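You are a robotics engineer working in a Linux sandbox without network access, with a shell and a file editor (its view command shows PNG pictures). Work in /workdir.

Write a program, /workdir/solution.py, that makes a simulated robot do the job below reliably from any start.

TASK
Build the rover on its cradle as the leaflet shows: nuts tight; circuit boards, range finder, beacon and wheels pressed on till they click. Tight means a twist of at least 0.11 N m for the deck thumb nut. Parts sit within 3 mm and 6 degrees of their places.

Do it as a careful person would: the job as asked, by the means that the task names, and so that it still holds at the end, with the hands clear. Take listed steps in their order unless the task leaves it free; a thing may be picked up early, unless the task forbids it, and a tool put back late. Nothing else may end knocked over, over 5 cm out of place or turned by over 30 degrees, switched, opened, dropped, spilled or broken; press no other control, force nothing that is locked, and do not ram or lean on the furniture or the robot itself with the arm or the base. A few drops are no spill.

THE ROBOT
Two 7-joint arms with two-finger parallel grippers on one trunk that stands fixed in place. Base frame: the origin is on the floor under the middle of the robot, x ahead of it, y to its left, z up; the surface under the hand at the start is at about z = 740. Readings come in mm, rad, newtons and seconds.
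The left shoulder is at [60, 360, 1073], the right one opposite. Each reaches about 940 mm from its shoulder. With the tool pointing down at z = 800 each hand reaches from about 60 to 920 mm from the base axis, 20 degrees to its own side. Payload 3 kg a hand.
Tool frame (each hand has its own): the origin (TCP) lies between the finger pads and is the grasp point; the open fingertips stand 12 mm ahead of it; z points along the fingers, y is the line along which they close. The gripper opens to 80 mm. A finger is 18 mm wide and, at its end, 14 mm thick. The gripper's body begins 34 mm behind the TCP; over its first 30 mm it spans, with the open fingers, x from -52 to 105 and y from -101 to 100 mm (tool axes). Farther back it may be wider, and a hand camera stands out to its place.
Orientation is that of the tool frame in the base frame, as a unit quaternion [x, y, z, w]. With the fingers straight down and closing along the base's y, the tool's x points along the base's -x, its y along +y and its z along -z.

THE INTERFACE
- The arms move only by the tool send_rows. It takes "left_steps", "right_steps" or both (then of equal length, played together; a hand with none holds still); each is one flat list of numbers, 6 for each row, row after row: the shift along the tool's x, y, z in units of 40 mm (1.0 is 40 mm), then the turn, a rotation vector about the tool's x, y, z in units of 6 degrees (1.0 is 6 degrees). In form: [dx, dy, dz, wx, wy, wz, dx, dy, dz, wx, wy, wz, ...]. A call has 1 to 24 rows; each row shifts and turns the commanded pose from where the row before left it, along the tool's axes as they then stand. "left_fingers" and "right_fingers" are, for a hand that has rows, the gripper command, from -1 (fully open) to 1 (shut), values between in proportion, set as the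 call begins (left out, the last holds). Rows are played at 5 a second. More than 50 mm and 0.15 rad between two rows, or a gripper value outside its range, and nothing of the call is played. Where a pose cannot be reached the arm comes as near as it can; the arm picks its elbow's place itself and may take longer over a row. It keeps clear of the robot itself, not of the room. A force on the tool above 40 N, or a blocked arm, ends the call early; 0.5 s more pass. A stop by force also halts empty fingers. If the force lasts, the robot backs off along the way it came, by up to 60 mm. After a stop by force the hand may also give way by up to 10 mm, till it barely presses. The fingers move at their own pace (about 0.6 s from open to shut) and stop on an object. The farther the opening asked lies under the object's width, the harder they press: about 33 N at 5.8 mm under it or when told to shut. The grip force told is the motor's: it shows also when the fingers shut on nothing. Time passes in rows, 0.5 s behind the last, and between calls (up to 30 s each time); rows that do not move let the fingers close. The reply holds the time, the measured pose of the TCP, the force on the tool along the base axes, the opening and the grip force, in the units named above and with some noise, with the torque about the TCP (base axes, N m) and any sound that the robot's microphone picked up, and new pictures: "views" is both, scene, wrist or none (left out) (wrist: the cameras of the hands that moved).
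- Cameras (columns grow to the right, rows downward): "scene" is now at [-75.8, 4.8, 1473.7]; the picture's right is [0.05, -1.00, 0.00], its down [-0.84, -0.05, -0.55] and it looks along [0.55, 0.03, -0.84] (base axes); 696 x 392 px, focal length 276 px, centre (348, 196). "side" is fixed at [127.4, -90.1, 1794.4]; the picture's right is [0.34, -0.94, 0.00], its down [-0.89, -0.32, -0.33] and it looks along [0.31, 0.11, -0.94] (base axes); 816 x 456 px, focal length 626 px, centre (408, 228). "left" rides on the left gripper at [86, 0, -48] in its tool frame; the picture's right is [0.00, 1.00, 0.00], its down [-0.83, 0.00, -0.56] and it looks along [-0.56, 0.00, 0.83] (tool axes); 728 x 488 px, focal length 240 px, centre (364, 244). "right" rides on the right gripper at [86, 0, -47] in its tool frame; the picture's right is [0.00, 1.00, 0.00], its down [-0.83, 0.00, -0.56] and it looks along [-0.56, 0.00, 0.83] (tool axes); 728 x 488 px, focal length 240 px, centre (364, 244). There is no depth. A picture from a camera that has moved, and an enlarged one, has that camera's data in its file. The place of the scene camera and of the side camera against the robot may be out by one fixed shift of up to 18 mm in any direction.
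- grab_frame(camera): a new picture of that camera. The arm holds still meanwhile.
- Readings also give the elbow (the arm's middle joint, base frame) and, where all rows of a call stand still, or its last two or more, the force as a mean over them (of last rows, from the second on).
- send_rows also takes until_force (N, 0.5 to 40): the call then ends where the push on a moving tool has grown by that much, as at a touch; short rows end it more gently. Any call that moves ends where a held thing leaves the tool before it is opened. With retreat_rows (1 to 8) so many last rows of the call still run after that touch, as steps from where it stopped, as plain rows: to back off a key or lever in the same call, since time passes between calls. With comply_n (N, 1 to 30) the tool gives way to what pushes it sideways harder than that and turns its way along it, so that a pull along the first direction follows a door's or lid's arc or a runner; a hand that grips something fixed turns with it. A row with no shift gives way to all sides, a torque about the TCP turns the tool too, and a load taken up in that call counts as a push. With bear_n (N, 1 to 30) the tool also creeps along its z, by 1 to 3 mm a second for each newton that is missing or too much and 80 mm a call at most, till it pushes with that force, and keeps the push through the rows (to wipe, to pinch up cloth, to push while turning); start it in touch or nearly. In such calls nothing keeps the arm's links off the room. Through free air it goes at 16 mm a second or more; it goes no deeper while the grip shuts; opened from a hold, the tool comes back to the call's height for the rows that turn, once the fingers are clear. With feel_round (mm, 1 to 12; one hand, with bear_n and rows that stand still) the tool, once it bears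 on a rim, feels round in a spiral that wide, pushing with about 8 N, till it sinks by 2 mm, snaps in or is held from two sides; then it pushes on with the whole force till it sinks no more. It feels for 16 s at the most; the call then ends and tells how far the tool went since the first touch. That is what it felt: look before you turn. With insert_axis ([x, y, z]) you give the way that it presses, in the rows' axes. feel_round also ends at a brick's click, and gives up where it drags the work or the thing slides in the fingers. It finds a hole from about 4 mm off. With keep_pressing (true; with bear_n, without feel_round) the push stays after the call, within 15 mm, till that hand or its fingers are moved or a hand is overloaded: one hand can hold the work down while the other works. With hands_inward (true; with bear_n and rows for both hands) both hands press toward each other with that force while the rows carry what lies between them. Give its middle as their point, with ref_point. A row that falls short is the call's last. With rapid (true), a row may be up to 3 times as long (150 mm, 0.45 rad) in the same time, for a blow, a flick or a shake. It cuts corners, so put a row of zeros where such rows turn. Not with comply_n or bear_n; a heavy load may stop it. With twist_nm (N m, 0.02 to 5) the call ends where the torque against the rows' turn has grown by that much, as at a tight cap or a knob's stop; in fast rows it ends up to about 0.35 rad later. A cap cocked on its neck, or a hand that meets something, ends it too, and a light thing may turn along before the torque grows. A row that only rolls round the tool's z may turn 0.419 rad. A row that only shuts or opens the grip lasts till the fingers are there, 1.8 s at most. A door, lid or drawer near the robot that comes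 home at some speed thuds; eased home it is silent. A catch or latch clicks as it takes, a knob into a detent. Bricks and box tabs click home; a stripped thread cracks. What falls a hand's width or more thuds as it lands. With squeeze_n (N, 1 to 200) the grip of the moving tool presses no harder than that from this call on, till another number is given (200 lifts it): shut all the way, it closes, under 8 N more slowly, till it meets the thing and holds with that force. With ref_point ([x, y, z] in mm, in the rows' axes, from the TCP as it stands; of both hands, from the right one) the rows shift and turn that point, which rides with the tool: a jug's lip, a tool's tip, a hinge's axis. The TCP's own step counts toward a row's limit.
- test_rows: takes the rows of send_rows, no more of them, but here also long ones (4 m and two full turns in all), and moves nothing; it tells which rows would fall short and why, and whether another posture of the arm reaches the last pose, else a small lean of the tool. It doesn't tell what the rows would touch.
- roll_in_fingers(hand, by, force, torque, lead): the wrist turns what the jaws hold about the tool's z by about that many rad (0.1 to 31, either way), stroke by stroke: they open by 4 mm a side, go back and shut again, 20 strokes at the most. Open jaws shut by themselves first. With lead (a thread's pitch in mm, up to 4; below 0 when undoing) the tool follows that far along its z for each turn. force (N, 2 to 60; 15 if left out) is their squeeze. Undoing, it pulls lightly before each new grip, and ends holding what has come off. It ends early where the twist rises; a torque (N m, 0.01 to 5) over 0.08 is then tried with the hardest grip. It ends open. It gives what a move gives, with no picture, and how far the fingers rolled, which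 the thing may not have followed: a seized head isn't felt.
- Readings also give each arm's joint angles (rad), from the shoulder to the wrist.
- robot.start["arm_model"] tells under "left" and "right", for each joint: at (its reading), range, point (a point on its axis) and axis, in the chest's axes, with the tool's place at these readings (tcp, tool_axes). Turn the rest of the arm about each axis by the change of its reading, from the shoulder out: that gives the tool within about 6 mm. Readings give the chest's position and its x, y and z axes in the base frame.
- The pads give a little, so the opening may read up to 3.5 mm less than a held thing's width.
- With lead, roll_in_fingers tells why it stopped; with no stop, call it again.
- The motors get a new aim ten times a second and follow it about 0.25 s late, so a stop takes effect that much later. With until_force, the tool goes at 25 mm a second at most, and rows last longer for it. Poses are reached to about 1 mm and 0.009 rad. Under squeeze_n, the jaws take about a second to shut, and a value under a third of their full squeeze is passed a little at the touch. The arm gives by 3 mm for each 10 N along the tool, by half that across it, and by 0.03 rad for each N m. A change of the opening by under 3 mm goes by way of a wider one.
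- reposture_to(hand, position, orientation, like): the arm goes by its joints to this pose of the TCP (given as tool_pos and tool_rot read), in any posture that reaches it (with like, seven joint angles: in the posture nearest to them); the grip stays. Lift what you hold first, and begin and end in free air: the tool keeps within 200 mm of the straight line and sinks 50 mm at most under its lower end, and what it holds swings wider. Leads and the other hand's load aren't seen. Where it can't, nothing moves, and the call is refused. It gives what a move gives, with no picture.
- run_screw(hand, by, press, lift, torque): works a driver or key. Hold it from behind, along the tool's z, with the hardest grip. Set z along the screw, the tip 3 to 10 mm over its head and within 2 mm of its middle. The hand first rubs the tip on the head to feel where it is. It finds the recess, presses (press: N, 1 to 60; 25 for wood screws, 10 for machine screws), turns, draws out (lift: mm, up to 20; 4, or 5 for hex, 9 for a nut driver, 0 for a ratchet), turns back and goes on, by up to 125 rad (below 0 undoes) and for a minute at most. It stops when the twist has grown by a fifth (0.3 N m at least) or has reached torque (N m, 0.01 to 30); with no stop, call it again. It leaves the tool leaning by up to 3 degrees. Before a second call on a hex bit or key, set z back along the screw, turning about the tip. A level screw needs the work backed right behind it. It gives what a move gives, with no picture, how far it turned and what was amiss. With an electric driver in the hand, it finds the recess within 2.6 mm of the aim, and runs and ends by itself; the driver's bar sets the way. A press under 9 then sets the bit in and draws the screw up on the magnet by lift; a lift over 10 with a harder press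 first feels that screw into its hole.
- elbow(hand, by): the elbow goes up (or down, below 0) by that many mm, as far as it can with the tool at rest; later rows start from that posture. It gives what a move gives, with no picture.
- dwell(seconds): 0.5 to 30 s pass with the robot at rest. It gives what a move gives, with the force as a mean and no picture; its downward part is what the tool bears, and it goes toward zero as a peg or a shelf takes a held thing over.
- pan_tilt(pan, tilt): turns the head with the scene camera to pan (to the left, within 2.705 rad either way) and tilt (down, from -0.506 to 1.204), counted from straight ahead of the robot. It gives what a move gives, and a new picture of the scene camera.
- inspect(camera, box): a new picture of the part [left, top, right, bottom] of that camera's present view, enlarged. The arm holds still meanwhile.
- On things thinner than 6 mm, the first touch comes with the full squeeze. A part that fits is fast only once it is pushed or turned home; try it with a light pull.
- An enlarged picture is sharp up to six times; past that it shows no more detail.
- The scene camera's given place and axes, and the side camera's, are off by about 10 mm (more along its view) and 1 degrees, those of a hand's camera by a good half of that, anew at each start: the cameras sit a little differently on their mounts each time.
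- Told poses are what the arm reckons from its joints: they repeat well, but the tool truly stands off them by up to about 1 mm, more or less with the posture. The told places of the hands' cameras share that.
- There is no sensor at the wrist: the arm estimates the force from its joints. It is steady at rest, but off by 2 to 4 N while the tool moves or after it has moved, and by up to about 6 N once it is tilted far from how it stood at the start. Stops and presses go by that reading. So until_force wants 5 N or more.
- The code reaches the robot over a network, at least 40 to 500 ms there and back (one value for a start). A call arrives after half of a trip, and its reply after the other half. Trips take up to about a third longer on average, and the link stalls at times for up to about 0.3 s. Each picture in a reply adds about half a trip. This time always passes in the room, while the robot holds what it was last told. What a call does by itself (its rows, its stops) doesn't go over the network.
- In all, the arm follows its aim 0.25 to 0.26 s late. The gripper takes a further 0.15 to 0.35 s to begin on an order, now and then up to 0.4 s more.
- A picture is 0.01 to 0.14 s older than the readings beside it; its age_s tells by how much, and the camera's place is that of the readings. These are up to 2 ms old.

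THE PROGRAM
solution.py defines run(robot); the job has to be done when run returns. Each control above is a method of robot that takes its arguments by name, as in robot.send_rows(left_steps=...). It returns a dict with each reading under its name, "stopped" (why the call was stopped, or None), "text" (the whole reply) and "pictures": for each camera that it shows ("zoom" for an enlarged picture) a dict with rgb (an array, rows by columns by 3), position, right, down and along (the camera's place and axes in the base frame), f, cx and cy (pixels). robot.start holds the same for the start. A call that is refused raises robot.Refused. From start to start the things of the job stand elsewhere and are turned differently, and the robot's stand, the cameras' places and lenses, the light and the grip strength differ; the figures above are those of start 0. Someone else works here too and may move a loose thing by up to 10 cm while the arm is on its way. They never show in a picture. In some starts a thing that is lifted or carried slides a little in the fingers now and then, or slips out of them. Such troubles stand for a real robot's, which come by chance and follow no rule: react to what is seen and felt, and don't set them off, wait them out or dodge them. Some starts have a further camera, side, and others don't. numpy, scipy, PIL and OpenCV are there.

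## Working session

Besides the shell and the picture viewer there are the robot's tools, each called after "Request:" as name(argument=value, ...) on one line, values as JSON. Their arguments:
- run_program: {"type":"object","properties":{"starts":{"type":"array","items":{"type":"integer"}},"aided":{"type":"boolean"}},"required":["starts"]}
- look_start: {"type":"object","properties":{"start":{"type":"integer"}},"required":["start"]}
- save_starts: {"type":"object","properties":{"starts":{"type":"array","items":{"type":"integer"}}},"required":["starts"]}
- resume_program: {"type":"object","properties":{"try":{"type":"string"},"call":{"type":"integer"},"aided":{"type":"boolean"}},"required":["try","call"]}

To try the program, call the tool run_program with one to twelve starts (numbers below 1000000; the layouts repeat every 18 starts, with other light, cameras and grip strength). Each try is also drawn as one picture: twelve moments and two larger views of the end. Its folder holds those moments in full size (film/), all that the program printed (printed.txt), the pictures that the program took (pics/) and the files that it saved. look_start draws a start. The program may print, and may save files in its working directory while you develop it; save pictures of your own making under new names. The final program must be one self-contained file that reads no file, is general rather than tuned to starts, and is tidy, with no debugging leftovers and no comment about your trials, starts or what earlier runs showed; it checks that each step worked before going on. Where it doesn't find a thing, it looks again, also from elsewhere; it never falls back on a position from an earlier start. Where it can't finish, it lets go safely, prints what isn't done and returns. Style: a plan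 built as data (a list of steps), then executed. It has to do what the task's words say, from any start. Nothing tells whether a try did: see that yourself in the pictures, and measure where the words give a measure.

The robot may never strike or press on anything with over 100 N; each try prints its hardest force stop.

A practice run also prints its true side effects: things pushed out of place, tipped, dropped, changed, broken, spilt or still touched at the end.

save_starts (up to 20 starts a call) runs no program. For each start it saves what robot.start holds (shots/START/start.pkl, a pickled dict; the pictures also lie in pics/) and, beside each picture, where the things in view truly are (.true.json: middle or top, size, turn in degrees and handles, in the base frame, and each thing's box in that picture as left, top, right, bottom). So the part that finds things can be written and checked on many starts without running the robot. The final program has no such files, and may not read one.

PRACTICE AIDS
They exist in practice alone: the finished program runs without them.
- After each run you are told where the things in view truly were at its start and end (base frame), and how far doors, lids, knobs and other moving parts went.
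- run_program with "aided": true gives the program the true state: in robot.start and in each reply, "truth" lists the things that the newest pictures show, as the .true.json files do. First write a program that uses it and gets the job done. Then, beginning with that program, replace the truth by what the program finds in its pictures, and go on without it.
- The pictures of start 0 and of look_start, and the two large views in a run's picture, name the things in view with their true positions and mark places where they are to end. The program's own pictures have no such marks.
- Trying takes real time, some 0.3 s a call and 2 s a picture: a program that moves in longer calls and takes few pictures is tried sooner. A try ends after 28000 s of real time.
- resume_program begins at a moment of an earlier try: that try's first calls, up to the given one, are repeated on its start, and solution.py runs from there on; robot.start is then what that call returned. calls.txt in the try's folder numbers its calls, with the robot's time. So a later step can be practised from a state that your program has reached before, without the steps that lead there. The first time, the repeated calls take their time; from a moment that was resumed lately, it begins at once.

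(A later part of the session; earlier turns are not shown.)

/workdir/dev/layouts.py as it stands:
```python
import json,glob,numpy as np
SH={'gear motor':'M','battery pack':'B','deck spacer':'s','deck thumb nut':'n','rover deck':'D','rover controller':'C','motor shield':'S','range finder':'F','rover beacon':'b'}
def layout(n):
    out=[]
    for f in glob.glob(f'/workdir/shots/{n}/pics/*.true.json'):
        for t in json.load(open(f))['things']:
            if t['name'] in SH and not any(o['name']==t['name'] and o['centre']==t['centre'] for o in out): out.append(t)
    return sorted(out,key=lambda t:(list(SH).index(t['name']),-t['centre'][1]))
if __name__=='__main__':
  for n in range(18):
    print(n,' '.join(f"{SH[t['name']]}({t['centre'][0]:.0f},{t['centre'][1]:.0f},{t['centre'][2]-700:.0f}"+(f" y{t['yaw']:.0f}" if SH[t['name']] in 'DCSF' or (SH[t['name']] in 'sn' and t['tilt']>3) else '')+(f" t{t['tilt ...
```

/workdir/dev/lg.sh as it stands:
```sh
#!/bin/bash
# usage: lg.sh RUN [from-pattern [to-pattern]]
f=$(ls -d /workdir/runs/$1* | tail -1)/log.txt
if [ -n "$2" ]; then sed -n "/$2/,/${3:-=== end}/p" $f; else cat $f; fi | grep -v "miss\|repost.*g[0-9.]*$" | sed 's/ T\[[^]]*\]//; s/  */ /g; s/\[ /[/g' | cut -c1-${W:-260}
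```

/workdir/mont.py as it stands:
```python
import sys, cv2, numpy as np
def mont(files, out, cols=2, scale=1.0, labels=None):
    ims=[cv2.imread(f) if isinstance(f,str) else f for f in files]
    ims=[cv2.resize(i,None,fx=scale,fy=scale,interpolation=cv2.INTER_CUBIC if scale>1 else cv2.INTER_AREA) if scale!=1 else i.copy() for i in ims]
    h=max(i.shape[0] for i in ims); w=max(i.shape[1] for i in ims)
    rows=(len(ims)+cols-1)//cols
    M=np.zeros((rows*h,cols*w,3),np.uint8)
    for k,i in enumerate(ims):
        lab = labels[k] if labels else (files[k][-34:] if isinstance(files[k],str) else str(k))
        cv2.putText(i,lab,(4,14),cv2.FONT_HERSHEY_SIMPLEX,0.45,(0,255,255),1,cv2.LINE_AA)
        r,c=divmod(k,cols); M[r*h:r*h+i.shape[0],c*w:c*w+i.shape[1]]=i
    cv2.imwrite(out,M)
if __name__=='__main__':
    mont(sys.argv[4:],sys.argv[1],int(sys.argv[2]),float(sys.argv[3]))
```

```bash
cd /workdir && cp -r src src_old4 && cat dev/dlib.py dev/t_plan.py; ls runs | tail -30; W=300 dev/lg.sh 015_start102 "=== rear left nut" "=== rear right nut"
```

```text
import os,sys,pickle,glob,json,time
os.environ['OMP_NUM_THREADS']='1'; os.environ['OPENBLAS_NUM_THREADS']='1'
sys.path.insert(0,'/workdir')
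from mont import mont
for f in sorted(glob.glob('/workdir/src/[a-z]_*.py')): exec(compile(open(f).read(),f,'exec'))
np.set_printoptions(precision=2,suppress=True,linewidth=200)
def told(d): 
    return frame(d['position'],Rotation.from_matrix(np.array([d['right'],d['down'],d['along']]).T).as_matrix())
def loadpic(path):
    d=pickle.load(open(path+'.pkl','rb')); d['rgb']=cv2.imread(path+'.png')[...,::-1].copy(); return d
def draw(view,items,img=None,up=1,gain=1.0):
    img=(view.rgb[...,::-1].astype(np.float32)*gain).clip(0,255).astype(np.uint8) if img is None else img
    if up!=1: img=cv2.resize(img,None,fx=up,fy=up,interpolation=cv2.INTER_CUBIC)
    img=np.ascontiguousarray(img)
    for shape,pose in items:
        e=Edges(view,shape,pose,1)
        if not e.count: continue
        w=e.match(np.zeros((1,6)),.2)[1][0]
        for p,k in zip(view.project(e.points),w):
            q=(p+.5)*up-.5
            img[int(round(q[1])),int(round(q[0]))]=(0,255,0) if k>.4 else (255,0,255)
    return img

def pstr(T): return f"{T[:3,3]} {Rotation.from_matrix(T[:3,:3]).as_euler('xyz',degrees=True)}"
def loadview(path,mount=MOUNT,**k):
    d=loadpic(path); v=View(d,d['tool'],mount,d['opening'],**k); v.name=path; return v
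RUNS=sorted(glob.glob('/workdir/runs/008_*'),key=lambda p:int(p.split('start')[-1]))
exec(open('/workdir/dev/layouts.py').read().split("if __name__")[0])
def truth_chassis(r):
    L=layout(int(r.split('start')[-1])%18); m=[t['centre'] for t in L if t['name']=='gear motor']
    return shift(round((m[0][0]+49)/10)*10,round((m[0][1]+m[1][1])/20)*10,775.8)
def mounts(): return pickle.load(open('/workdir/dev/mounts.pkl','rb'))
GROUND=np.dstack([lattice(np.arange(-225,200,5.),np.arange(-600,600,5.)),np.full((240,85),-32.)]).reshape(-1,3)
def colourmap(v):
    cols=np.array([(90,150,200),(130,110,80),(0,0,0),(0,230,255),(0,120,255),(0,0,220),(0,200,0),(255,60,0),(255,255,255),(170,170,170)],np.float32)
    t=v.table[:,:10]; c=cols[t.argmax(1)]; w=t.max(1,keepdims=True).clip(0,.7)/.7
    return (c*w+(1-w)*np.array([255,0,255])).astype(np.uint8)[v.codes]
def rundir(r): return sorted(glob.glob(f'/workdir/runs/{r}*'))[-1]
KK=dict(KINDS,chassis=FRAME)
def load_scene(d):
    s=Scene(d['bench']); s.leaflet=d['leaflet']
    s.rover={n:Thing(KK[k],p) for n,(k,p) in d['rover'].items()}; s.loose=[Thing(KK[k],p) for k,p in d['loose']]
    return s
def myview(r,n):
    p=f'{rundir(r)}/my/{int(n):04d}'; d=loadpic(p); v=View(d,d['tool'],d['mount'],d['opening']); v.n=n; v.d=d
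    v.drawn=pickle.load(open(p+'.fit','rb')) if os.path.exists(p+'.fit') else {}
    if d['scene']:
        v.scene=sc=load_scene(d['scene']); c=v.at_height(v.size/2,sc.bench[2,3]+BOARD_TOP); w=v.pixel_size(c)*v.size[0]
        v.light=v.sort_colours(sc.ground(w/60,c,w),d['light'])
    return v
class _R: pass
def builder_at(run,n):
    d=pickle.load(open(f'{rundir(run)}/state_{n}.pkl','rb')); rb=_R(); rb.start=d['start']; b=Builder(rb); b.scene=load_scene(d['scene'])
    for a,(m,l) in zip(b.arms,d['arms']): a.mount,a.light=m,l
    return b
exec(open('/workdir/dev/dlib.py').read())
L=pickle.load(open('dev/labels.pkl','rb'))
CODE=dict(D='deck',W='wheel',S='shield',B='battery',C='controller',M='motor',b='beacon',F='finder',n='nut',s='spacer')
class R: pass
ims=[]
def diag(b,th):
    kind=th.kind; rel=Relief(b.scene,[th]); out=[]
    for hold,w,ds in kind.holds:
        for flip,lean,d in itertools.product((UPRIGHT,HALF_TURN),LEANS,ds):
            T=th.pose@kind.spins@hold@flip@turn(Y,180+lean)@shift(z=-d); T=T[np.isfinite(slant(T))]
            if not len(T): continue
            f=rel.headroom(carried(T,finger_points(w,w+PICK_SPARE)),1)[0]; h=rel.headroom(carried(T,HAND_POINTS),6)[0]
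            out+=[(min(a-.6,(c-4)/3),a,c,lean,d,w,t) for a,c,t in zip(f,h,T)]
    out.sort(key=lambda o:-o[0])
    for o in out[:2]: print('      f %.1f h %.1f lean %d d %.1f w %d'%o[1:6],pstr(o[6]),[round(a.solve(o[6])[1][0],1) for a in b.arms])
    i,j=(th.centre[:2]-rel.corner).astype(int); im=((Relief(b.scene).layers[1][i-130:i+130,j-130:j+130]-735)*3).clip(0,255).astype(np.uint8); im=cv2.applyColorMap(im,cv2.COLORMAP_TURBO)
    for p in moved(out[0][6],np.vstack([finger_points(out[0][5]+10),HAND_POINTS[HAND_POINTS[:,2]>-60]])): cv2.circle(im,(int(p[1]-rel.corner[1]-j+130),int(p[0]-rel.corner[0]-i+130)),0,(255,255,255))
    im=np.ascontiguousarray(im[::-1,::-1]); cv2.putText(im,f'{k} {kind.name}',(0,12),0,.5,(255,255,255)); cv2.imwrite(f'v/diag_{k}_{kind.name}.png',im)
for k in sys.argv[1:]:
    r=f'/workdir/runs/008_start{k}'; rb=R(); rb.start=pickle.load(open('shots/0/start.pkl','rb')); b=Builder(rb)
    C=truth_chassis(r); b.scene=sc=Scene(C); sc.leaflet=fit([(loadview(f'{r}/my/home_{a}',mounts()[r,a]),LEAFLET) for a in('left','right')],sc.leaflet,doubt(20,.5,.1,3),40)[0]
    sc.loose=[Thing(KINDS[CODE[c]],p) for c,p,t in L[r]]+[Thing(KINDS['wheel'],C@shift(60,150*s,2)@turn(X,90)) for s in SIDES]
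    print('start',k,C[:3,3])
    for st in PLAN:
        th=[t for t in sc.loose if t.kind is st.kind]
        if not th: print('  missing',st.name); sc.rover[st.name]=Thing(st.kind,b.seat(st)); continue
        th=min(th,key=lambda t:np.linalg.norm(t.centre-b.seat(st)[:3,3]))
        for i in range(3):
            t0=time.time()
            try: th,m=b.choose(st); d=m.direct
            except Trouble as e: print('  FAIL',st.name,e,pstr(th.pose)); diag(b,th); break
            a,c=m.start@m.grip,m.goal@m.grip
            if len(sys.argv)==2 or not d or tilt(c)>14 or time.time()-t0>3: print(f'  {st.name:18} {th.kind.name} {m.arm.name[0]} {d} w{m.width} take {a[:3,3].round()} t{tilt(a):.0f} leave {c[:3,3].round()} t{tilt(c):.0f} cam {np.degrees(np.arctan2(c[1,0],c[0,0])):.0f} {time.time()-t0:.1f}s')
            th.pose=m.goal
            if st.kind.slack and 5<tilt(th.pose)<25: th.pose=shift(*th.pose[:2,3],C[2,3]+BOARD_TOP)
            if d: break
        th=th if th.kind is st.kind else [t for t in sc.loose if t.kind is st.kind][0]; th.pose=b.seat(st); sc.loose.remove(th); sc.rover[st.name]=th
008_start13
008_start15
008_start16
008_start19
008_start2
008_start22
008_start26
008_start3
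008_start7
009_start9
010_start9
011_start9
012_start9
013_start9
014_start11
014_start4
014_start5
014_start9
015_start100
015_start101
015_start102
015_start103
015_start104
015_start105
015_start106
015_start107
015_start108
015_start109
015_start110
015_start111
=== rear left nut after call 196 real 593s cpu 46s
 plan left nut direct=True w=19 take [609.86 37.03 766.79] [180. 0. 58.8] leave [606.14 -9.55 819.51] [-179.8 -0.1 59.8] q=[0.6 0.68 -0. 1.77 -0. 0.7 -1.5 ] 0.1s
#198 292s send_r l 1 {'left_fingers': 0.35} -> [609.6, 37.1, 877.0] F[-1.6, -0.9, -1.1] w25.6 g0.0
 spot nut v[199] | 0.44 [610.31 37.06 747.05] [0.3 0.5 -1.2]
 plan left nut direct=True w=19 take [610.31 37.06 766.79] [180. 0. 58.8] leave [606.14 -9.55 819.51] [-179.8 -0.1 59.8] q=[0.6 0.68 -0. 1.77 -0. 0.7 -1.5 ] 0.1s
#200 294s send_r l 3 -> [610.7, 37.0, 806.6] F[-0.9, -0.1, -0.5] w25.6 g0.1
 refit nut v[199, 201] s=0.48 d=[0.41 -0.02 0.66] [-0.1 -0.7 0.2]
#202 296s send_r l 1 -> [611.0, 37.0, 789.9] F[-0.7, -0.3, -0.1] w25.6 g0.0
#203 297s send_r l 1 {'until_force': 8} -> [610.7, 37.0, 767.4] F[-0.1, -0.4, 0.4] w25.6 g0.0
#204 299s send_r l 1 {'left_fingers': 1.0} -> [610.6, 37.3, 767.5] F[-0.7, -1.0, 0.1] w18.7 g21.3
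#205 300s send_r l 3 -> [610.4, 37.6, 826.9] F[-1.2, -0.1, -2.5] w18.7 g21.1
#207 302s send_r l 1 -> [605.6, -10.8, 866.0] F[-1.6, -0.2, -0.6] w18.7 g21.0
 refit nut v[208] s=0.61 d=[0.06 0.11 0.45] [0.4 -0.4 0.2]
 rover v[208] s=0.55 d=[0.1 -0.27 0.26] [-0.1 -0.1 -0.1] at [529.56 -49.58 774.62] [0. -0. 0.1]
 refit deck v[208] s=0.58 d=[-0.04 -0.01 0.01] [0. -0. 0.]
#209 304s send_r l 2 -> [606.9, -9.7, 832.4] F[-0.5, 0.1, -0.8] w18.7 g21.2
 refit nut v[210] s=0.60 d=[-0.02 -0.04 0. ] [-0.1 0.1 0.3]
 rover v[208, 210] s=0.56 d=[0.15 0.13 0.22] [0. -0. -0.] at [529.71 -49.46 774.85] [0.1 -0. 0.1]
 refit deck v[208, 210] s=0.60 d=[-0.02 -0.07 -0.03] [-0. -0. 0.1]
#211 306s send_r l 1 -> [605.7, -9.6, 829.1] F[-0.1, 0.0, -1.3] w18.7 g21.2
#212 308s send_r l 7 {'until_force': 8} -> [606.4, -9.2, 824.9] F[-0.6, -1.0, -0.4] w18.7 g21.2 STOP<row 5 (left hand): the force on the tool changed by as much as was asked>
#213 315s send_r l 5 {'bear_n': 8, 'insert_axis': [0.0, 0.0, 1.0], 'feel_round': 3} -> [605.3, -9.4, 824.4] F[0.1, -0.5, -1.1] w18.7 g21.0 the left tool went since the first touch: [-1.1, 0.0, -0.3] STOP<row 5 (left hand): it sank and bears again, or is held from two sides>
#214 374s roll_i l {'by': 31, 'force': 20, 'torque': 0.17, 'lead': 0.8} -> [605.3, -10.6, 823.1] F[-1.2, -1.4, -1.2] w29.7 g0.0 fingers rolled: 17.977 strokes: 7 KEY fingers rolled KEY strokes
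#215 442s roll_i l {'by': 31, 'force': 20, 'torque': 0.17, 'lead': 0.8} -> [604.9, -9.1, 823.0] F[-1.0, -0.7, -0.5] w29.6 g0.0 fingers rolled: 18.85 strokes: 7 KEY fingers rolled KEY strokes
#216 483s roll_i l {'by': 31, 'force': 20, 'torque': 0.17, 'lead': 0.8} -> [606.0, -6.0, 822.8] F[-0.5, -0.8, -0.4] w29.6 g0.1 fingers rolled: 3.892 strokes: 4 STOP<the twist at the wrist rose to the torque asked for> KEY fingers rolled KEY strokes
#217 494s roll_i l {'by': 31, 'force': 20, 'torque': 0.17, 'lead': 0.8} -> [606.5, -6.1, 822.8] F[-0.7, -1.1, -1.6] w29.6 g0.1 fingers rolled: 0.035 strokes: 2 STOP<the twist at the wrist rose to the torque asked for> KEY fingers rolled KEY strokes
#218 495s send_r l 2 -> [606.6, -5.7, 867.6] F[0.0, -0.4, -1.4] w29.6 g0.2
 rover v[219] s=0.50 d=[-0.7 0.01 -0.37] [0.1 -0. -0.4] at [529.01 -49.45 774.48] [0.2 -0. -0.3]
 refit deck v[219] s=0.62 d=[-0.03 -0.05 -0.02] [-0.1 0.1 -0.1]
 refit nut v[219] s=0.52 d=[0.12 0.44 -0.25] [0.6 -0. 0.9]
 SEATED [0.12 0.44 -0.25] [0.6 -0. -0. ]
=== rear right nut after call 219 real 1121s cpu 50s
```

```bash
cd /workdir && grep -h "roll_i" runs/015_start1*/log.txt | sed 's/ T\[[^]]*\]//; s/  */ /g; s/\[ /[/g; s/{.*}//' | cut -c1-330 | awk 'NR%3==0' | head -50; cat dev/nuts.py
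```

```text
#244 522s roll_i l  -> [704.4, 39.1, 822.3] F[0.8, -1.1, 0.1] w29.7 g0.0 fingers rolled: 1.117 strokes: 3 STOP<the twist at the wrist rose to the torque asked for> KEY fingers rolled KEY strokes
#267 692s roll_i l  -> [704.9, -42.0, 816.8] F[0.3, -1.1, 1.5] w30.8 g0.0 fingers rolled: 18.85 strokes: 7 KEY fingers rolled KEY strokes
#289 816s roll_i l  -> [551.8, 40.1, 820.5] F[0.5, -0.5, -0.1] w30.8 g0.0 fingers rolled: 18.326 strokes: 7 KEY fingers rolled KEY strokes
#292 918s roll_i l  -> [551.6, 39.8, 819.1] F[1.2, -0.7, 0.0] w30.8 g0.1 fingers rolled: 0.035 strokes: 2 STOP<the twist at the wrist rose to the torque asked for> KEY fingers rolled KEY strokes
#212 480s roll_i l  -> [555.6, 40.0, 819.9] F[-0.5, -1.3, -1.2] w30.0 g0.1 fingers rolled: 3.648 strokes: 4 STOP<the twist at the wrist rose to the torque asked for> KEY fingers rolled KEY strokes
#234 657s roll_i l  -> [552.1, -40.3, 814.2] F[-0.3, -1.6, 0.2] w31.1 g0.1 fingers rolled: 15.708 strokes: 6 KEY fingers rolled KEY strokes
#214 374s roll_i l  -> [605.3, -10.6, 823.1] F[-1.2, -1.4, -1.2] w29.7 g0.0 fingers rolled: 17.977 strokes: 7 KEY fingers rolled KEY strokes
#217 494s roll_i l  -> [606.5, -6.1, 822.8] F[-0.7, -1.1, -1.6] w29.6 g0.1 fingers rolled: 0.035 strokes: 2 STOP<the twist at the wrist rose to the torque asked for> KEY fingers rolled KEY strokes
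#255 703s roll_i r  -> [605.5, -91.8, 814.6] F[-1.1, 2.3, 0.8] w30.9 g0.0 fingers rolled: 0.227 strokes: 2 STOP<the twist at the wrist rose to the torque asked for> KEY fingers rolled KEY strokes
#292 899s roll_i r  -> [453.8, -11.5, 817.2] F[0.2, 1.1, -0.6] w30.9 g0.0 fingers rolled: 18.85 strokes: 7 KEY fingers rolled KEY strokes
#314 1024s roll_i r  -> [454.0, -91.5, 817.9] F[-0.3, -0.5, -0.8] w29.9 g0.1 fingers rolled: 18.151 strokes: 7 KEY fingers rolled KEY strokes
#317 1136s roll_i r  -> [452.4, -91.3, 816.9] F[0.0, 1.1, -2.0] w29.9 g0.0 fingers rolled: 0.017 strokes: 2 STOP<the twist at the wrist rose to the torque asked for> KEY fingers rolled KEY strokes
#208 490s roll_i l  -> [602.2, 39.9, 823.1] F[-0.2, 3.5, 0.2] w30.8 g0.1 fingers rolled: 3.648 strokes: 4 STOP<the twist at the wrist rose to the torque asked for> KEY fingers rolled KEY strokes
#230 684s roll_i l  -> [602.2, -40.3, 817.2] F[-1.0, 2.0, 2.1] w31.2 g0.1 fingers rolled: 15.708 strokes: 6 KEY fingers rolled KEY strokes
#269 854s roll_i l  -> [450.3, 39.8, 816.8] F[-0.9, 1.6, -1.4] w30.0 g0.1 fingers rolled: 19.897 strokes: 7 KEY fingers rolled KEY strokes
#272 974s roll_i l  -> [449.2, 39.4, 816.5] F[-1.5, 1.9, -1.1] w31.0 g0.0 fingers rolled: 1.414 strokes: 4 STOP<the twist at the wrist rose to the torque asked for> KEY fingers rolled KEY strokes
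#294 1151s roll_i l  -> [448.5, -41.2, 815.1] F[1.5, 2.3, 1.4] w31.0 g0.0 fingers rolled: 2.356 strokes: 3 STOP<the twist at the wrist rose to the torque asked for> KEY fingers rolled KEY strokes
#275 669s roll_i r  -> [757.3, -111.1, 815.1] F[1.4, 2.5, 0.7] w31.3 g0.0 fingers rolled: 15.533 strokes: 6 KEY fingers rolled KEY strokes
#297 814s roll_i r  -> [756.5, -191.3, 818.1] F[1.1, 2.4, 1.1] w31.5 g0.1 fingers rolled: 18.326 strokes: 7 KEY fingers rolled KEY strokes
#300 921s roll_i r  -> [756.5, -191.7, 816.3] F[2.0, 0.8, 1.0] w31.1 g0.1 fingers rolled: 0.035 strokes: 2 STOP<the twist at the wrist rose to the torque asked for> KEY fingers rolled KEY strokes
#322 1105s roll_i r  -> [604.7, -111.3, 817.2] F[2.0, 1.0, 1.7] w31.1 g0.2 fingers rolled: 1.955 strokes: 3 STOP<the twist at the wrist rose to the torque asked for> KEY fingers rolled KEY strokes
#374 1337s roll_i r  -> [604.8, -191.2, 816.9] F[3.4, 2.1, 0.9] w31.1 g0.0 fingers rolled: 15.708 strokes: 6 KEY fingers rolled KEY strokes
#209 411s roll_i r  -> [657.3, 38.9, 819.9] F[-0.6, -0.4, 0.0] w31.2 g0.0 fingers rolled: 19.024 strokes: 7 KEY fingers rolled KEY strokes
#212 519s roll_i r  -> [657.0, 38.8, 817.2] F[-0.5, -0.6, -0.7] w31.0 g0.0 fingers rolled: 0.524 strokes: 2 STOP<the twist at the wrist rose to the torque asked for> KEY fingers rolled KEY strokes
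#235 707s roll_i r  -> [655.9, -41.8, 821.3] F[0.2, -0.3, -0.1] w29.8 g0.0 fingers rolled: 3.962 strokes: 4 STOP<the twist at the wrist rose to the torque asked for> KEY fingers rolled KEY strokes
#258 877s roll_i r  -> [504.0, 38.7, 816.0] F[-1.0, -0.7, -0.5] w31.0 g0.1 fingers rolled: 15.708 strokes: 6 KEY fingers rolled KEY strokes
#261 962s roll_i r  -> [503.6, 39.4, 824.1] F[-0.7, -0.1, -0.1] w0.0 g20.5 fingers rolled: 0.0 strokes: 0 STOP<the jaws are shut, and hold nothing> KEY fingers rolled KEY strokes
#272 1000s roll_i r  -> [493.4, 7.5, 770.6] F[-0.6, -2.3, -0.3] w0.0 g20.6 fingers rolled: 0.0 strokes: 0 STOP<the jaws are shut, and hold nothing> KEY fingers rolled KEY strokes
#275 1007s roll_i r  -> [493.4, 7.5, 770.6] F[-0.7, -2.3, -0.2] w0.0 g20.6 fingers rolled: 0.0 strokes: 0 STOP<the jaws are shut, and hold nothing> KEY fingers rolled KEY strokes
#286 1034s roll_i r  -> [511.9, 25.9, 783.8] F[-0.9, -0.9, 0.1] w0.0 g20.4 fingers rolled: 0.0 strokes: 0 STOP<the jaws are shut, and hold nothing> KEY fingers rolled KEY strokes
#289 1040s roll_i r  -> [511.9, 25.9, 783.8] F[-0.8, -1.4, 0.5] w0.0 g20.3 fingers rolled: 0.0 strokes: 0 STOP<the jaws are shut, and hold nothing> KEY fingers rolled KEY strokes
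#349 1182s roll_i r  -> [503.2, 41.0, 776.2] F[-0.7, -0.6, -1.3] w0.0 g20.7 fingers rolled: 0.0 strokes: 0 STOP<the jaws are shut, and hold nothing> KEY fingers rolled KEY strokes
#352 1189s roll_i r  -> [503.2, 41.0, 776.2] F[-0.2, -0.6, -1.4] w0.0 g20.0 fingers rolled: 0.0 strokes: 0 STOP<the jaws are shut, and hold nothing> KEY fingers rolled KEY strokes
#363 1227s roll_i r  -> [509.5, 38.4, 778.8] F[-1.1, -0.7, -0.4] w0.0 g20.7 fingers rolled: 0.0 strokes: 0 STOP<the jaws are shut, and hold nothing> KEY fingers rolled KEY strokes
#366 1234s roll_i r  -> [509.5, 38.4, 778.8] F[-0.8, 0.0, 0.0] w0.0 g20.7 fingers rolled: 0.0 strokes: 0 STOP<the jaws are shut, and hold nothing> KEY fingers rolled KEY strokes
#377 1258s roll_i r  -> [514.2, 29.3, 780.6] F[0.0, -1.3, -0.2] w0.0 g20.3 fingers rolled: 0.0 strokes: 0 STOP<the jaws are shut, and hold nothing> KEY fingers rolled KEY strokes
#380 1265s roll_i r  -> [514.2, 29.3, 780.6] F[-0.3, -0.8, 0.1] w0.0 g20.0 fingers rolled: 0.0 strokes: 0 STOP<the jaws are shut, and hold nothing> KEY fingers rolled KEY strokes
#207 437s roll_i r  -> [705.8, -111.2, 814.9] F[0.6, 0.3, -0.7] w30.9 g0.1 fingers rolled: 15.533 strokes: 6 KEY fingers rolled KEY strokes
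#229 581s roll_i r  -> [704.3, -191.9, 823.5] F[1.2, -1.0, -0.4] w30.7 g0.0 fingers rolled: 19.199 strokes: 7 KEY fingers rolled KEY strokes
#232 689s roll_i r  -> [703.7, -192.1, 821.2] F[1.3, -2.1, -0.4] w29.6 g0.1 fingers rolled: 0.035 strokes: 2 STOP<the twist at the wrist rose to the torque asked for> KEY fingers rolled KEY strokes
#254 878s roll_i r  -> [553.1, -111.1, 814.5] F[1.4, -1.1, -0.1] w30.9 g0.1 fingers rolled: 4.102 strokes: 4 STOP<the twist at the wrist rose to the torque asked for> KEY fingers rolled KEY strokes
#276 1049s roll_i r  -> [552.2, -191.5, 818.3] F[0.9, -1.2, -0.3] w30.9 g0.1 fingers rolled: 15.533 strokes: 6 KEY fingers rolled KEY strokes
#251 426s roll_i r  -> [556.1, 38.4, 816.3] F[0.9, -0.1, -0.7] w29.9 g0.0 fingers rolled: 19.199 strokes: 7 KEY fingers rolled KEY strokes
#254 530s roll_i r  -> [555.9, 37.8, 813.8] F[0.6, -1.3, 1.2] w31.0 g0.1 fingers rolled: 0.035 strokes: 2 STOP<the twist at the wrist rose to the torque asked for> KEY fingers rolled KEY strokes
#277 713s roll_i r  -> [555.0, -42.5, 818.3] F[0.7, -2.2, 2.7] w31.0 g0.1 fingers rolled: 4.555 strokes: 4 STOP<the twist at the wrist rose to the torque asked for> KEY fingers rolled KEY strokes
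#300 875s roll_i l  -> [402.6, 39.4, 815.9] F[0.3, -0.8, 0.3] w31.0 g0.0 fingers rolled: 15.708 strokes: 6 KEY fingers rolled KEY strokes
#341 1043s roll_i r  -> [403.2, -42.9, 818.4] F[-0.2, -1.0, 1.6] w29.9 g0.0 fingers rolled: 19.548 strokes: 7 KEY fingers rolled KEY strokes
#344 1140s roll_i r  -> [403.0, -42.5, 816.1] F[-0.4, -0.6, 0.9] w31.0 g0.1 fingers rolled: 0.035 strokes: 2 STOP<the twist at the wrist rose to the torque asked for> KEY fingers rolled KEY strokes
#209 468s roll_i r  -> [756.4, -10.3, 817.9] F[0.0, 0.4, -0.2] w31.0 g0.0 fingers rolled: 6.353 strokes: 5 STOP<the twist at the wrist rose to the torque asked for> KEY fingers rolled KEY strokes
#231 635s roll_i r  -> [755.6, -91.9, 816.6] F[0.1, -0.1, -1.6] w31.0 g0.0 fingers rolled: 15.708 strokes: 6 KEY fingers rolled KEY strokes
import sys,re,glob
for r in sorted(glob.glob(f'/workdir/runs/{sys.argv[1]}*')):
    out=[];cur=None
    for l in open(r+'/log.txt'):
        if l.startswith('==='):
            if cur: out.append(' '.join(cur))
            cur=[] if 'nut' in l else None
        elif cur is not None:
            if 'roll_i' in l: cur.append(re.search(r'rolled: ([-\d.]+)',l).group(1)[:4]+('!' if 'twist' in l else '?' if 'STOP' in l else ''))
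            elif 'SEATED' in l: cur.append('z'+re.findall(r'[-\d.]+',l.split(']')[0])[-1])
            elif 'TROUBLE' in l: cur.append('T')
    print(r[-3:],' | '.join(out))
```

```bash
cd /workdir && python3 dev/nuts.py 015 | cut -c1-330; grep -h "TROUBLE" runs/015_start1*/log.txt | sed 's/[0-9.-]\+/N/g' | cut -c1-150 | sort | uniq -c | sort -rn; for r in runs/015*; do echo $r $(grep -c TROUBLE $r/log.txt) $(grep "^===" $r/log.txt | tail -2 | head -1 | cut -c1-50); done
```

```text
100 17.9 18.8 1.11! 0.03! z-0.16 | 18.5 18.8 0.83! 0.03! z0.07 | 18.3 18.8 0.83! 0.03! z0.15 | T
101 18.8 15.7 3.64! 0.38! z-0.23 | 17.8 15.7 4.25! 0.01! z0.5 | T T T T T T T T T T T T
102 17.9 18.8 3.89! 0.03! z-0.25 | 19.1 18.8 0.22! 0.03! z0.69 | 18.1 18.8 1.11! 0.01! z0.47 | 18.1 18.8 2.98! 0.01! z0.41
103 18.5 15.7 3.64! 4.57! z0.14 | 19.5 15.7 3.21! 0.87! z-0.12 | 19.8 15.7 2.35! 1.41! z0.05 | 19.7 15.7 2.35! 1.06! z-0.15
104 19.0 15.5 3.91! 0.03! z-0.45 | 18.3 15.7 4.10! 0.03! z-0.2 | 20.2 15.7 1.95! 0.03! z0.41 | 20.0 15.7 2.35! 0.03! z0.14
105 19.0 15.7 3.64! 0.52! z0.47 | 19.0 15.7 3.96! 0.38! z0.3 | 18.8 15.7 5.39! 2.79? 0.0? 0.0? 0.0? 0.0? 0.0? 0.0? 0.0? 0.0? 0.0? 0.0? 0.0? 0.0? 0.0? 0.0? T T T 3.66? 0.0? 0.0? 0.0? 0.0? 0.0? 0.0? 0.0? 0.0? 0.0? 0.0? 0.0? 0.0? 0.0? 0.0? 0.0? 0.0? 0.0? T T T T T T T T T
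106 
107 19.3 15.5 3.21! 0.03! z0.15 | 19.1 15.7 3.21! 0.03! z-0.28 | 18.3 15.7 4.10! 1.58! z-0.21 | 17.1 15.5 5.44! 0.03! z-0.27
108 19.1 15.7 3.03! 0.03! z-0.29 | 17.8 15.5 4.55! 0.03! z-0.55 | 18.1 15.7 4.10! 0.03! z0.47 | 19.5 15.7 2.37! 0.03! z-0.07
109 16.2 15.7 6.35! 0.03! z0.35 | 20.2 15.7 1.86! 0.03! z-0.33 | 16.9 15.7 5.27! 0.03! z-0.53 | 18.1 15.7 3.92! 0.01! z0.36
110 19.8 15.7 2.25! 0.03! z-0.06 | 17.2 15.7 15.7 15.7 15.7 15.7 T T 14.3? 0.0? 0.0? 0.0? 0.0? 0.0? T 4.18? 0.0? 0.0? 0.0? 0.0? 0.0? T T T T T T T T T
111 
     36    !! TROUBLE no grip is within reach
     24    !! TROUBLE reposture_to was refused: it found no way there; nothing moved
     12    !! TROUBLE the part does not stay put
      8    !! TROUBLE the part is not where it was
      7    !! TROUBLE the part is not to be found
      6    !! TROUBLE the part does not go in
      5    !! TROUBLE the part does not sit right in the fingers
      4    !! TROUBLE the part has moved
      2    !! TROUBLE stopped in row N (right hand): the held thing left the tool; the commanded pose is now the measured one
      1    !! TROUBLE the part is not home
      1    !! TROUBLE the part could not be brought to its place
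      1    !! TROUBLE the grip missed
      1    !! TROUBLE stopped in row N (right hand): the force on the tool passed its limit at N N (the readings are from after the stop); the commanded pose 
      1    !! TROUBLE stopped in row N (left hand): the held thing left the tool; the commanded pose is now the measured one
      1    !! TROUBLE stopped (left hand): the held thing left the tool; the commanded pose is now the measured one
runs/015_start100 3 === front right nut after call 294 real 2223s cpu
runs/015_start101 12 === front left nut after call 238 real 1786s cpu 5
runs/015_start102 1 === right wheel after call 422 real 3260s cpu 83s
runs/015_start103 14 === left wheel after call 419 real 3533s cpu 81s
runs/015_start104 2 === right wheel after call 472 real 3451s cpu 103s
runs/015_start105 13 === front left nut after call 238 real 1635s cpu 5
runs/015_start106 14 === front right spacer after call 157 real 439s cp
runs/015_start107 1 === right wheel after call 379 real 3233s cpu 79s
runs/015_start108 14 === range finder after call 416 real 3168s cpu 79s
runs/015_start109 12 === left wheel after call 363 real 3085s cpu 76s
runs/015_start110 12 === rear right nut after call 212 real 1159s cpu 4
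runs/015_start111 12 === front right spacer after call 154 real 481s cp
```

```bash
cd /workdir; diff -rq src src_old4; W=250 dev/lg.sh 015_start105 "=== front left nut" | head -32; echo ......; W=250 dev/lg.sh 015_start110 "=== rear right nut" | head -36
```

```text
=== front left nut after call 238 real 1635s cpu 55s
 plan right nut direct=True w=19 take [442.44 -100.77 762.2 ] [-180. 0. -106.9] leave [505.35 40.24 815.17] [-179.9 -0.1 -105.8] q=[0.73 0.54 -0. 2.03 -0. 0.57 -0.56] 0.2s
#240 728s send_r r 8 {'right_fingers': 0.35} -> [442.7, -100.9, 872.6] F[0.0, -0.5, -0.6] w25.9 g0.2
 spot nut v[241] | 0.48 [442.65 -100.46 747.47] [0. -0.1 -5.6]
 plan right nut direct=True w=19 take [442.66 -100.46 762.2 ] [-180. 0. -95.4] leave [505.35 40.24 815.17] [-179.9 -0.1 -90.8] q=[0.73 0.54 -0. 2.03 -0. 0.57 -0.82] 0.2s
#242 730s send_r r 3 -> [441.8, -100.3, 802.3] F[0.0, -0.2, 1.1] w25.9 g0.0
 refit nut v[241, 243] s=0.56 d=[-0.17 -0.57 1.5 ] [-0.6 -0.2 -1.2]
#244 732s send_r r 1 -> [442.9, -101.1, 785.5] F[0.1, -1.1, 0.0] w25.9 g0.1
#245 734s send_r r 1 {'until_force': 8} -> [442.3, -101.1, 763.5] F[0.1, -0.3, -0.8] w25.9 g0.0
#246 735s send_r r 1 {'right_fingers': 1.0} -> [442.5, -101.0, 763.4] F[-0.5, 0.0, -0.8] w18.8 g26.6
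#247 737s send_r r 3 -> [442.8, -101.3, 823.3] F[-0.1, -0.6, -0.7] w18.8 g26.3
#250 741s send_r r 1 -> [504.9, 40.4, 861.6] F[0.2, -0.9, 0.7] w18.8 g26.4
 refit nut v[251] s=0.59 d=[0.05 0.24 -0.39] [-0.6 -0.1 -0. ]
 rover v[251] s=0.69 d=[-0.22 -0.01 0.15] [0.3 0. -0.1] at [580.19 -0.82 775.38] [0.1 -0. -0.7]
 refit deck v[251] s=0.71 d=[-0.01 -0.01 0.01] [0. -0. 0.]
#252 743s send_r r 2 -> [505.2, 39.4, 828.1] F[-1.1, -0.1, -0.8] w18.8 g25.9
 refit nut v[253] s=0.57 d=[0.02 -0.08 0.03] [-0.1 -0.2 0.1]
 rover v[251, 253] s=0.68 d=[0.1 0.1 -0.07] [0. -0. -0.] at [580.29 -0.71 775.32] [0.1 -0. -0.7]
 refit deck v[251, 253] s=0.68 d=[0. 0.01 0.02] [-0. 0. 0.]
#254 745s send_r r 1 -> [505.3, 40.1, 825.9] F[-0.3, -0.1, 0.8] w18.8 g25.9
#255 747s send_r r 7 {'until_force': 8} -> [505.3, 39.9, 820.8] F[0.4, -0.5, 0.0] w18.8 g26.0 STOP<row 6 (right hand): the force on the tool changed by as much as was asked>
#256 753s send_r r 5 {'bear_n': 8, 'insert_axis': [0.02, -0.0, 1.0], 'feel_round': 3} -> [504.2, 38.7, 820.3] F[-1.3, 1.3, -0.1] w18.8 g25.6 the right tool went since the first touch: [-0.9, -1.4, -0.4] STOP<row 5 (right hand): it sank and bears agai
#257 816s roll_i r {'by': 31, 'force': 20, 'torque': 0.17, 'lead': 0.8} -> [504.2, 39.0, 818.4] F[-1.2, 0.1, -0.2] w30.0 g0.0 fingers rolled: 18.85 strokes: 7 KEY fingers rolled KEY strokes
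#258 877s roll_i r {'by': 31, 'force': 20, 'torque': 0.17, 'lead': 0.8} -> [504.0, 38.7, 816.0] F[-1.0, -0.7, -0.5] w31.0 g0.1 fingers rolled: 15.708 strokes: 6 KEY fingers rolled KEY strokes
#259 922s roll_i r {'by': 31, 'force': 20, 'torque': 0.17, 'lead': 0.8} -> [504.6, 39.4, 814.1] F[-0.9, -1.8, -1.3] w31.0 g0.1 fingers rolled: 5.393 strokes: 6 STOP<the twist at the wrist rose to the torque asked for> KEY fingers rolled KEY strokes
#260 957s roll_i r {'by': 31, 'force': 20, 'torque': 0.17, 'lead': 0.8} -> [505.1, 39.5, 824.4] F[-0.2, -0.9, 1.0] w79.5 g0.0 fingers rolled: 2.793 strokes: 2 STOP<the force on the tool changed by as much as was asked> KEY fingers rolled KEY strokes
#261 962s roll_i r {'by': 31, 'force': 20, 'torque': 0.17, 'lead': 0.8} -> [503.6, 39.4, 824.1] F[-0.7, -0.1, -0.1] w0.0 g20.5 fingers rolled: 0.0 strokes: 0 STOP<the jaws are shut, and hold nothing> KEY fingers rolled KEY strokes
#262 964s roll_i r {'by': 31, 'force': 20, 'torque': 0.17, 'lead': 0.8} -> [503.6, 39.4, 824.1] F[-1.2, -0.4, -0.6] w0.0 g20.8 fingers rolled: 0.0 strokes: 0 STOP<the jaws are shut, and hold nothing> KEY fingers rolled KEY strokes
 short 8.54 off [-1.66 -0.5 -0.01] [0.7 -1.3 2.2]
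#263 965s send_r r 1 -> [503.9, 39.5, 827.0] F[-0.7, -1.4, -0.2] w0.0 g20.1
#264 966s send_r r 2 -> [505.7, 39.5, 862.2] F[-0.4, -0.9, -0.9] w0.0 g20.6
 refit nut v[265] s=0.14 d=[-0.12 0.35 1.52] [4. -0.2 0.1]
......
=== rear right nut after call 212 real 1159s cpu 49s
 plan NONE nut [588.66 -400.24 759.63] [180. 0. 0.7]
 plan right nut direct=True w=19 take [535.03 -397.12 762.66] [180. 0. 148.4] leave [705.82 -191.04 815.94] [-180. -0. 164.1] q=[0.26 0.7 -0. 1.73 -0. 0.71 0.53] 0.2s
#214 496s send_r r 8 {'right_fingers': 0.35} -> [535.0, -397.0, 872.9] F[2.3, 2.0, -1.6] w25.6 g0.0
 spot nut v[215] | 0.53 [534.35 -398.18 747.85] [-0. 0.3 -5. ]
 plan right nut direct=True w=19 take [534.35 -398.17 762.66] [180. 0. 144.1] leave [705.82 -191.04 815.94] [-180. -0. 164.1] q=[0.26 0.7 -0. 1.73 -0. 0.71 0.53] 0.2s
#216 498s send_r r 3 -> [535.0, -398.9, 802.9] F[0.9, 0.8, 0.2] w25.6 g0.0
 refit nut v[215, 217] s=0.63 d=[-0.3 0.18 0.78] [0.1 0.6 0.3]
#218 500s send_r r 1 -> [533.6, -397.2, 785.0] F[2.0, 0.0, -1.9] w25.6 g0.0
#219 502s send_r r 1 {'until_force': 8} -> [535.0, -397.9, 763.7] F[0.7, 1.5, -1.2] w25.6 g0.1
#220 503s send_r r 1 {'right_fingers': 1.0} -> [535.0, -397.9, 763.7] F[1.1, 1.4, -0.8] w18.8 g33.3
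#221 504s send_r r 3 -> [534.1, -398.6, 823.0] F[0.8, 2.1, -2.9] w18.8 g33.7
#223 508s send_r r 1 -> [705.8, -191.7, 862.2] F[1.4, 1.5, -2.3] w18.8 g33.5
 refit nut v[224] s=0.69 d=[0.23 -0.11 0.43] [0.1 0.4 0.1]
 rover v[224] s=0.58 d=[0.52 -0.4 -0.75] [-0. -0.2 -0. ] at [630.34 -149.79 774.87] [-0.2 -0.2 -0.8]
 refit deck v[224] s=0.68 d=[0.06 -0.14 -0.09] [-0. -0.1 0.2]
#225 509s send_r r 2 -> [706.8, -191.2, 828.9] F[-0.1, 3.4, -0.9] w18.8 g34.0
 refit nut v[226] s=0.59 d=[0.03 -0. 0.02] [0. -0. -0.1]
 rover v[224, 226] s=0.57 d=[-0.13 0.18 0.27] [0. 0.1 -0.1] at [630.22 -149.61 775.14] [-0.1 -0.1 -1. ]
 refit deck v[224, 226] s=0.67 d=[0.08 -0.03 -0.02] [-0. 0. 0.]
#227 511s send_r r 1 -> [706.5, -191.4, 824.9] F[0.8, 2.1, 0.8] w18.8 g34.1
#228 513s send_r r 7 {'until_force': 8} -> [706.4, -191.7, 820.7] F[1.9, 0.9, 1.5] w18.8 g34.0 STOP<row 6 (right hand): the force on the tool changed by as much as was asked>
#229 518s send_r r 5 {'bear_n': 8, 'insert_axis': [0.01, 0.0, 1.0], 'feel_round': 3} -> [706.7, -191.5, 820.6] F[0.7, 1.4, 0.6] w18.8 g34.0 the right tool went since the first touch: [0.3, 0.2, 0.0] STOP<row 5 (right hand): it sank and bears again, o
#230 579s roll_i r {'by': 31, 'force': 20, 'torque': 0.17, 'lead': 0.8} -> [706.1, -192.0, 821.9] F[0.7, 1.7, -1.1] w29.8 g0.1 fingers rolled: 17.279 strokes: 7 KEY fingers rolled KEY strokes
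#231 640s roll_i r {'by': 31, 'force': 20, 'torque': 0.17, 'lead': 0.8} -> [706.6, -191.4, 823.6] F[3.1, 0.7, -1.2] w30.8 g0.0 fingers rolled: 15.708 strokes: 6 KEY fingers rolled KEY strokes
#232 700s roll_i r {'by': 31, 'force': 20, 'torque': 0.17, 'lead': 0.8} -> [706.1, -192.4, 824.0] F[0.1, 0.6, -0.8] w29.7 g0.1 fingers rolled: 15.708 strokes: 6 KEY fingers rolled KEY strokes
#233 760s roll_i r {'by': 31, 'force': 20, 'torque': 0.17, 'lead': 0.8} -> [708.6, -193.5, 824.0] F[2.9, 2.1, -2.6] w29.7 g0.0 fingers rolled: 15.708 strokes: 6 KEY fingers rolled KEY strokes
#234 821s roll_i r {'by': 31, 'force': 20, 'torque': 0.17, 'lead': 0.8} -> [705.5, -191.7, 824.0] F[2.6, 1.9, -2.3] w29.7 g0.0 fingers rolled: 15.708 strokes: 6 KEY fingers rolled KEY strokes
#235 883s roll_i r {'by': 31, 'force': 20, 'torque': 0.17, 'lead': 0.8} -> [706.5, -191.5, 823.6] F[2.3, 0.0, -3.1] w29.7 g0.1 fingers rolled: 15.708 strokes: 6 KEY fingers rolled KEY strokes
 short 8.20 off [-0.08 -0.08 -0.01] [0.9 0.6 -92.3]
#236 884s send_r r 1 -> [706.7, -191.6, 828.0] F[2.3, 1.1, -4.3] w29.7 g0.0
#237 888s send_r r 17 -> [706.6, -191.6, 861.9] F[2.5, 0.4, -3.0] w29.7 g0.1
 refit nut v[238] s=0.09 d=[-0.29 -0.3 0.01] [1.4 1.2 -0.2]
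 refit nut v[238] s=0.12 d=[-1.26 3.42 -1.7 ] [4.1 20.7 -0.5]
 !! TROUBLE the part does not sit right in the fingers
#239 890s send_r r 1 -> [706.3, -191.8, 874.7] F[1.0, 0.3, -2.1] w29.7 g0.0
```

```bash
cd /workdir && W=230 dev/lg.sh 015_start101 "=== front left nut" | head -12; echo .....; W=230 dev/lg.sh 015_start111 "=== front right spacer" | head -16; echo ....; W=230 dev/lg.sh 015_start106 "=== front right spacer" | head -24; echo ....;  W=230 dev/lg.sh 015_start108 "=== range finder" | head -24
```

```text
=== front left nut after call 238 real 1786s cpu 52s
 plan left nut direct=True w=19 take [252.42 -268.12 754.4 ] [180. 0. -178.8] leave [400.78 41.93 815.73] [179.8 -0.2 149. ] q=[0.75 0.28 -0. 2.5 -0.01 0.36 0.21] 0.1s
 !! TROUBLE reposture_to was refused: it found no way there; nothing moved
#239 reposture_to REFUSED reposture_to was refused: it found no way there; nothing moved
#240 718s send_r l 1 -> [552.4, -39.4, 875.8] F[-0.5, -1.5, 0.6] w31.1 g0.0
 plan left nut direct=True w=19 take [252.42 -268.12 754.4 ] [-180. 0. -178.8] leave [400.78 41.93 815.73] [179.8 -0.2 149. ] q=[0.75 0.28 -0. 2.5 -0.01 0.36 0.21] 0.2s
 !! TROUBLE reposture_to was refused: it found no way there; nothing moved
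#241 reposture_to REFUSED reposture_to was refused: it found no way there; nothing moved
 plan left nut direct=True w=19 take [252.42 -268.12 754.4 ] [-180. 0. -178.8] leave [400.78 41.93 815.73] [179.8 -0.2 149. ] q=[0.75 0.28 -0. 2.5 -0.01 0.36 0.21] 0.2s
 !! TROUBLE reposture_to was refused: it found no way there; nothing moved
#242 reposture_to REFUSED reposture_to was refused: it found no way there; nothing moved
#244 724s send_r l 1 {'left_fingers': -1.0} -> [449.1, 290.7, 1071.7] F[0.3, -2.1, 0.4] w79.9 g0.1
.....
=== front right spacer after call 154 real 481s cpu 37s
 plan left spacer direct=True w=11 take [601.68 357.74 756.92] [180. 31.3 92.4] leave [601.49 -51.05 793.66] [-179.3 -55.1 74.8] q=[0.86 1.22 -0. 0.94 -0.74 1.65 -0.77] 0.4s
#156 241s send_r l 8 {'left_fingers': 0.55} -> [602.0, 357.7, 866.7] F[-0.2, -1.7, 1.8] w18.2 g0.1
 spot spacer v[157] | 0.60 [602.28 352.67 746.09] [112.7 87.4 -155.7]
 plan left spacer direct=False w=11 take [601.9 365.94 756.21] [-180. -51. -88.4] leave [501.19 236.72 771.37] [180. 40. 135.] q=[0.25 0.41 0. 2.46 2.34 0.48 -2.83] 0.9s
 spot spacer v[159] | 0.68 [602.06 350.77 749.47] [-86.6 86.5 4.9]
 plan left spacer direct=True w=11 take [601.94 360.48 763.32] [180. 34.9 91.5] leave [600.68 -54.23 795.95] [-179.3 -55.1 74.8] q=[0.87 1.22 -0. 0.92 -0.74 1.66 -0.77] 0.5s
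 spot spacer v[161] | 0.61 [602.05 352.39 746.03] [-119.8 87.7 -28.3]
 plan left spacer direct=False w=11 take [601.7 365.62 756.21] [-180. -51.1 -88.5] leave [501.19 236.72 771.37] [180. 40. 135.] q=[0.25 0.41 0. 2.46 2.34 0.48 -2.83] 0.9s
 spot spacer v[163] | 0.68 [602.28 350.91 748.83] [84.4 88.8 175.9]
 plan left spacer direct=True w=11 take [602.09 360.55 763.68] [180. 34.7 91.5] leave [600.68 -54.23 795.95] [-179.3 -55.1 74.8] q=[0.87 1.22 -0. 0.92 -0.74 1.66 -0.77] 0.6s
 !! TROUBLE the part does not stay put
 plan left spacer direct=True w=11 take [602.09 360.55 763.68] [180. 34.7 91.5] leave [600.68 -54.23 795.95] [-179.3 -55.1 74.8] q=[0.87 1.22 -0. 0.92 -0.74 1.66 -0.77] 0.5s
 spot spacer v[165] | 0.60 [601.78 352.72 746. ] [97.4 82.4 -171.1]
 plan left spacer direct=False w=11 take [601.39 366.23 756.21] [180. -50.9 -88.3] leave [501.19 236.72 771.37] [180. 40. 135.] q=[0.25 0.41 0. 2.46 2.34 0.48 -2.83] 0.8s
 spot spacer v[167] | 0.67 [602.24 350.77 748.43] [90.5 84.7 -178. ]
....
=== front right spacer after call 157 real 439s cpu 43s
 plan NONE spacer [715.62 50.59 745.76] [180. 89.1 -17.2]
 !! TROUBLE no grip is within reach
#158 216s send_r r 2 -> [504.3, -10.4, 875.8] F[0.4, -0.4, -1.1] w15.6 g0.0
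 plan NONE spacer [715.62 50.59 745.76] [180. 89.1 -17.2]
 !! TROUBLE no grip is within reach
 plan NONE spacer [715.62 50.59 745.76] [180. 89.1 -17.2]
 !! TROUBLE no grip is within reach
#161 225s send_r l 1 {'left_fingers': -1.0} -> [550.3, 239.2, 1071.9] F[-1.7, 1.3, 0.0] w79.5 g0.1
#169 234s send_r r 1 {'right_fingers': -1.0} -> [549.3, -340.0, 1071.4] F[0.4, -1.0, 0.7] w80.1 g0.1
 spot deck v[163, 164] | 0.58 [589.64 210.89 755.95] [0.2 0. 0.1]
 spot wheel v[163, 164] | 0.47 [640.44 -200.16 778.85] [89.6 0.2 0.1] | 0.43 [640.61 99.1 779.28] [89.9 0.3 -0.1]
 spot shield v[163, 164] | 0.50 [465.07 -504.18 738.5 ] [0.1 -0.4 -22.3]
 spot battery v[163, 164]
 spot controller v[163, 164] | 0.44 [411.53 -251.02 746.79] [0.3 1.4 -129.2]
 spot motor v[163, 164]
 spot beacon v[163, 164] | 0.47 [449.08 54.55 747.64] [-2.4 1.3 1.1]
 spot finder v[163, 164] | 0.31 [633.84 -141.75 747.23] [-0. 0. 170.6]
 spot nut v[163, 164] | 0.54 [640.87 -397.07 749.77] [3.1 87.9 -86.5] | 0.49 [456.84 -33.45 747.69] [1.6 -0.9 -1.8] | 0.49 [373.05 -0.44 740.79] [-1.2 -19.3 7.8] | 0.46 [390.15 -181.53 748.79] [-2.5 -0.8 9.6]
 spot spacer v[163, 164] | 0.54 [716.14 49.38 745.58] [-173.2 86.2 -8.3]
 plan NONE spacer [716.14 49.38 746.31] [180. 86.2 -15.1]
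 !! TROUBLE no grip is within reach
 plan NONE spacer [716.14 49.38 746.31] [180. 86.2 -15.1]
 !! TROUBLE no grip is within reach
....
=== range finder after call 416 real 3168s cpu 79s
 plan right finder direct=True w=48 take [276.08 362.2 768.14] [180. 0. -44.2] leave [419.16 -1.22 830.1 ] [-179.9 -0.1 -0.1] q=[0.78 0.32 -0. 2.37 -0. 0.45 -2.35] 0.6s
 !! TROUBLE reposture_to was refused: it found no way there; nothing moved
#418 reposture_to REFUSED reposture_to was refused: it found no way there; nothing moved
 plan right finder direct=True w=48 take [276.08 362.2 768.14] [180. 0. -44.2] leave [419.16 -1.22 830.1 ] [-179.9 -0.1 -0.1] q=[0.78 0.32 -0. 2.37 -0. 0.45 -2.35] 0.8s
 !! TROUBLE reposture_to was refused: it found no way there; nothing moved
#419 reposture_to REFUSED reposture_to was refused: it found no way there; nothing moved
 plan right finder direct=True w=48 take [276.08 362.2 768.14] [180. 0. -44.2] leave [419.16 -1.22 830.1 ] [-179.9 -0.1 -0.1] q=[0.78 0.32 -0. 2.37 -0. 0.45 -2.35] 0.7s
 !! TROUBLE reposture_to was refused: it found no way there; nothing moved
#420 reposture_to REFUSED reposture_to was refused: it found no way there; nothing moved
#422 1245s send_r l 1 {'left_fingers': -1.0} -> [451.3, 287.9, 1070.7] F[0.9, -1.7, -0.6] w80.1 g0.1
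#430 1254s send_r r 1 {'right_fingers': -1.0} -> [446.9, -290.2, 1070.9] F[-1.8, 0.1, 0.2] w80.1 g0.1
 spot deck v[424, 425]
 spot wheel v[424, 425] | 0.45 [539.4 -150.64 779.21] [90. 0.4 0.3] | 0.44 [540.27 148.31 776.75] [90.4 -0.3 0.1]
 spot shield v[424, 425]
 spot battery v[424, 425]
 spot controller v[424, 425]
 spot motor v[424, 425]
 spot beacon v[424, 425]
 spot finder v[424, 425] | 0.45 [271.28 366.66 736.38] [0. 0.7 -44.4]
 spot nut v[424, 425]
 spot spacer v[424, 425]
 plan right finder direct=True w=48 take [275.56 362.46 768.14] [180. 0. -44.4] leave [419.16 -1.22 830.1 ] [-179.9 -0.1 -0.1] q=[0.78 0.32 -0. 2.37 -0. 0.45 -2.35] 0.6s
 !! TROUBLE reposture_to was refused: it found no way there; nothing moved
```

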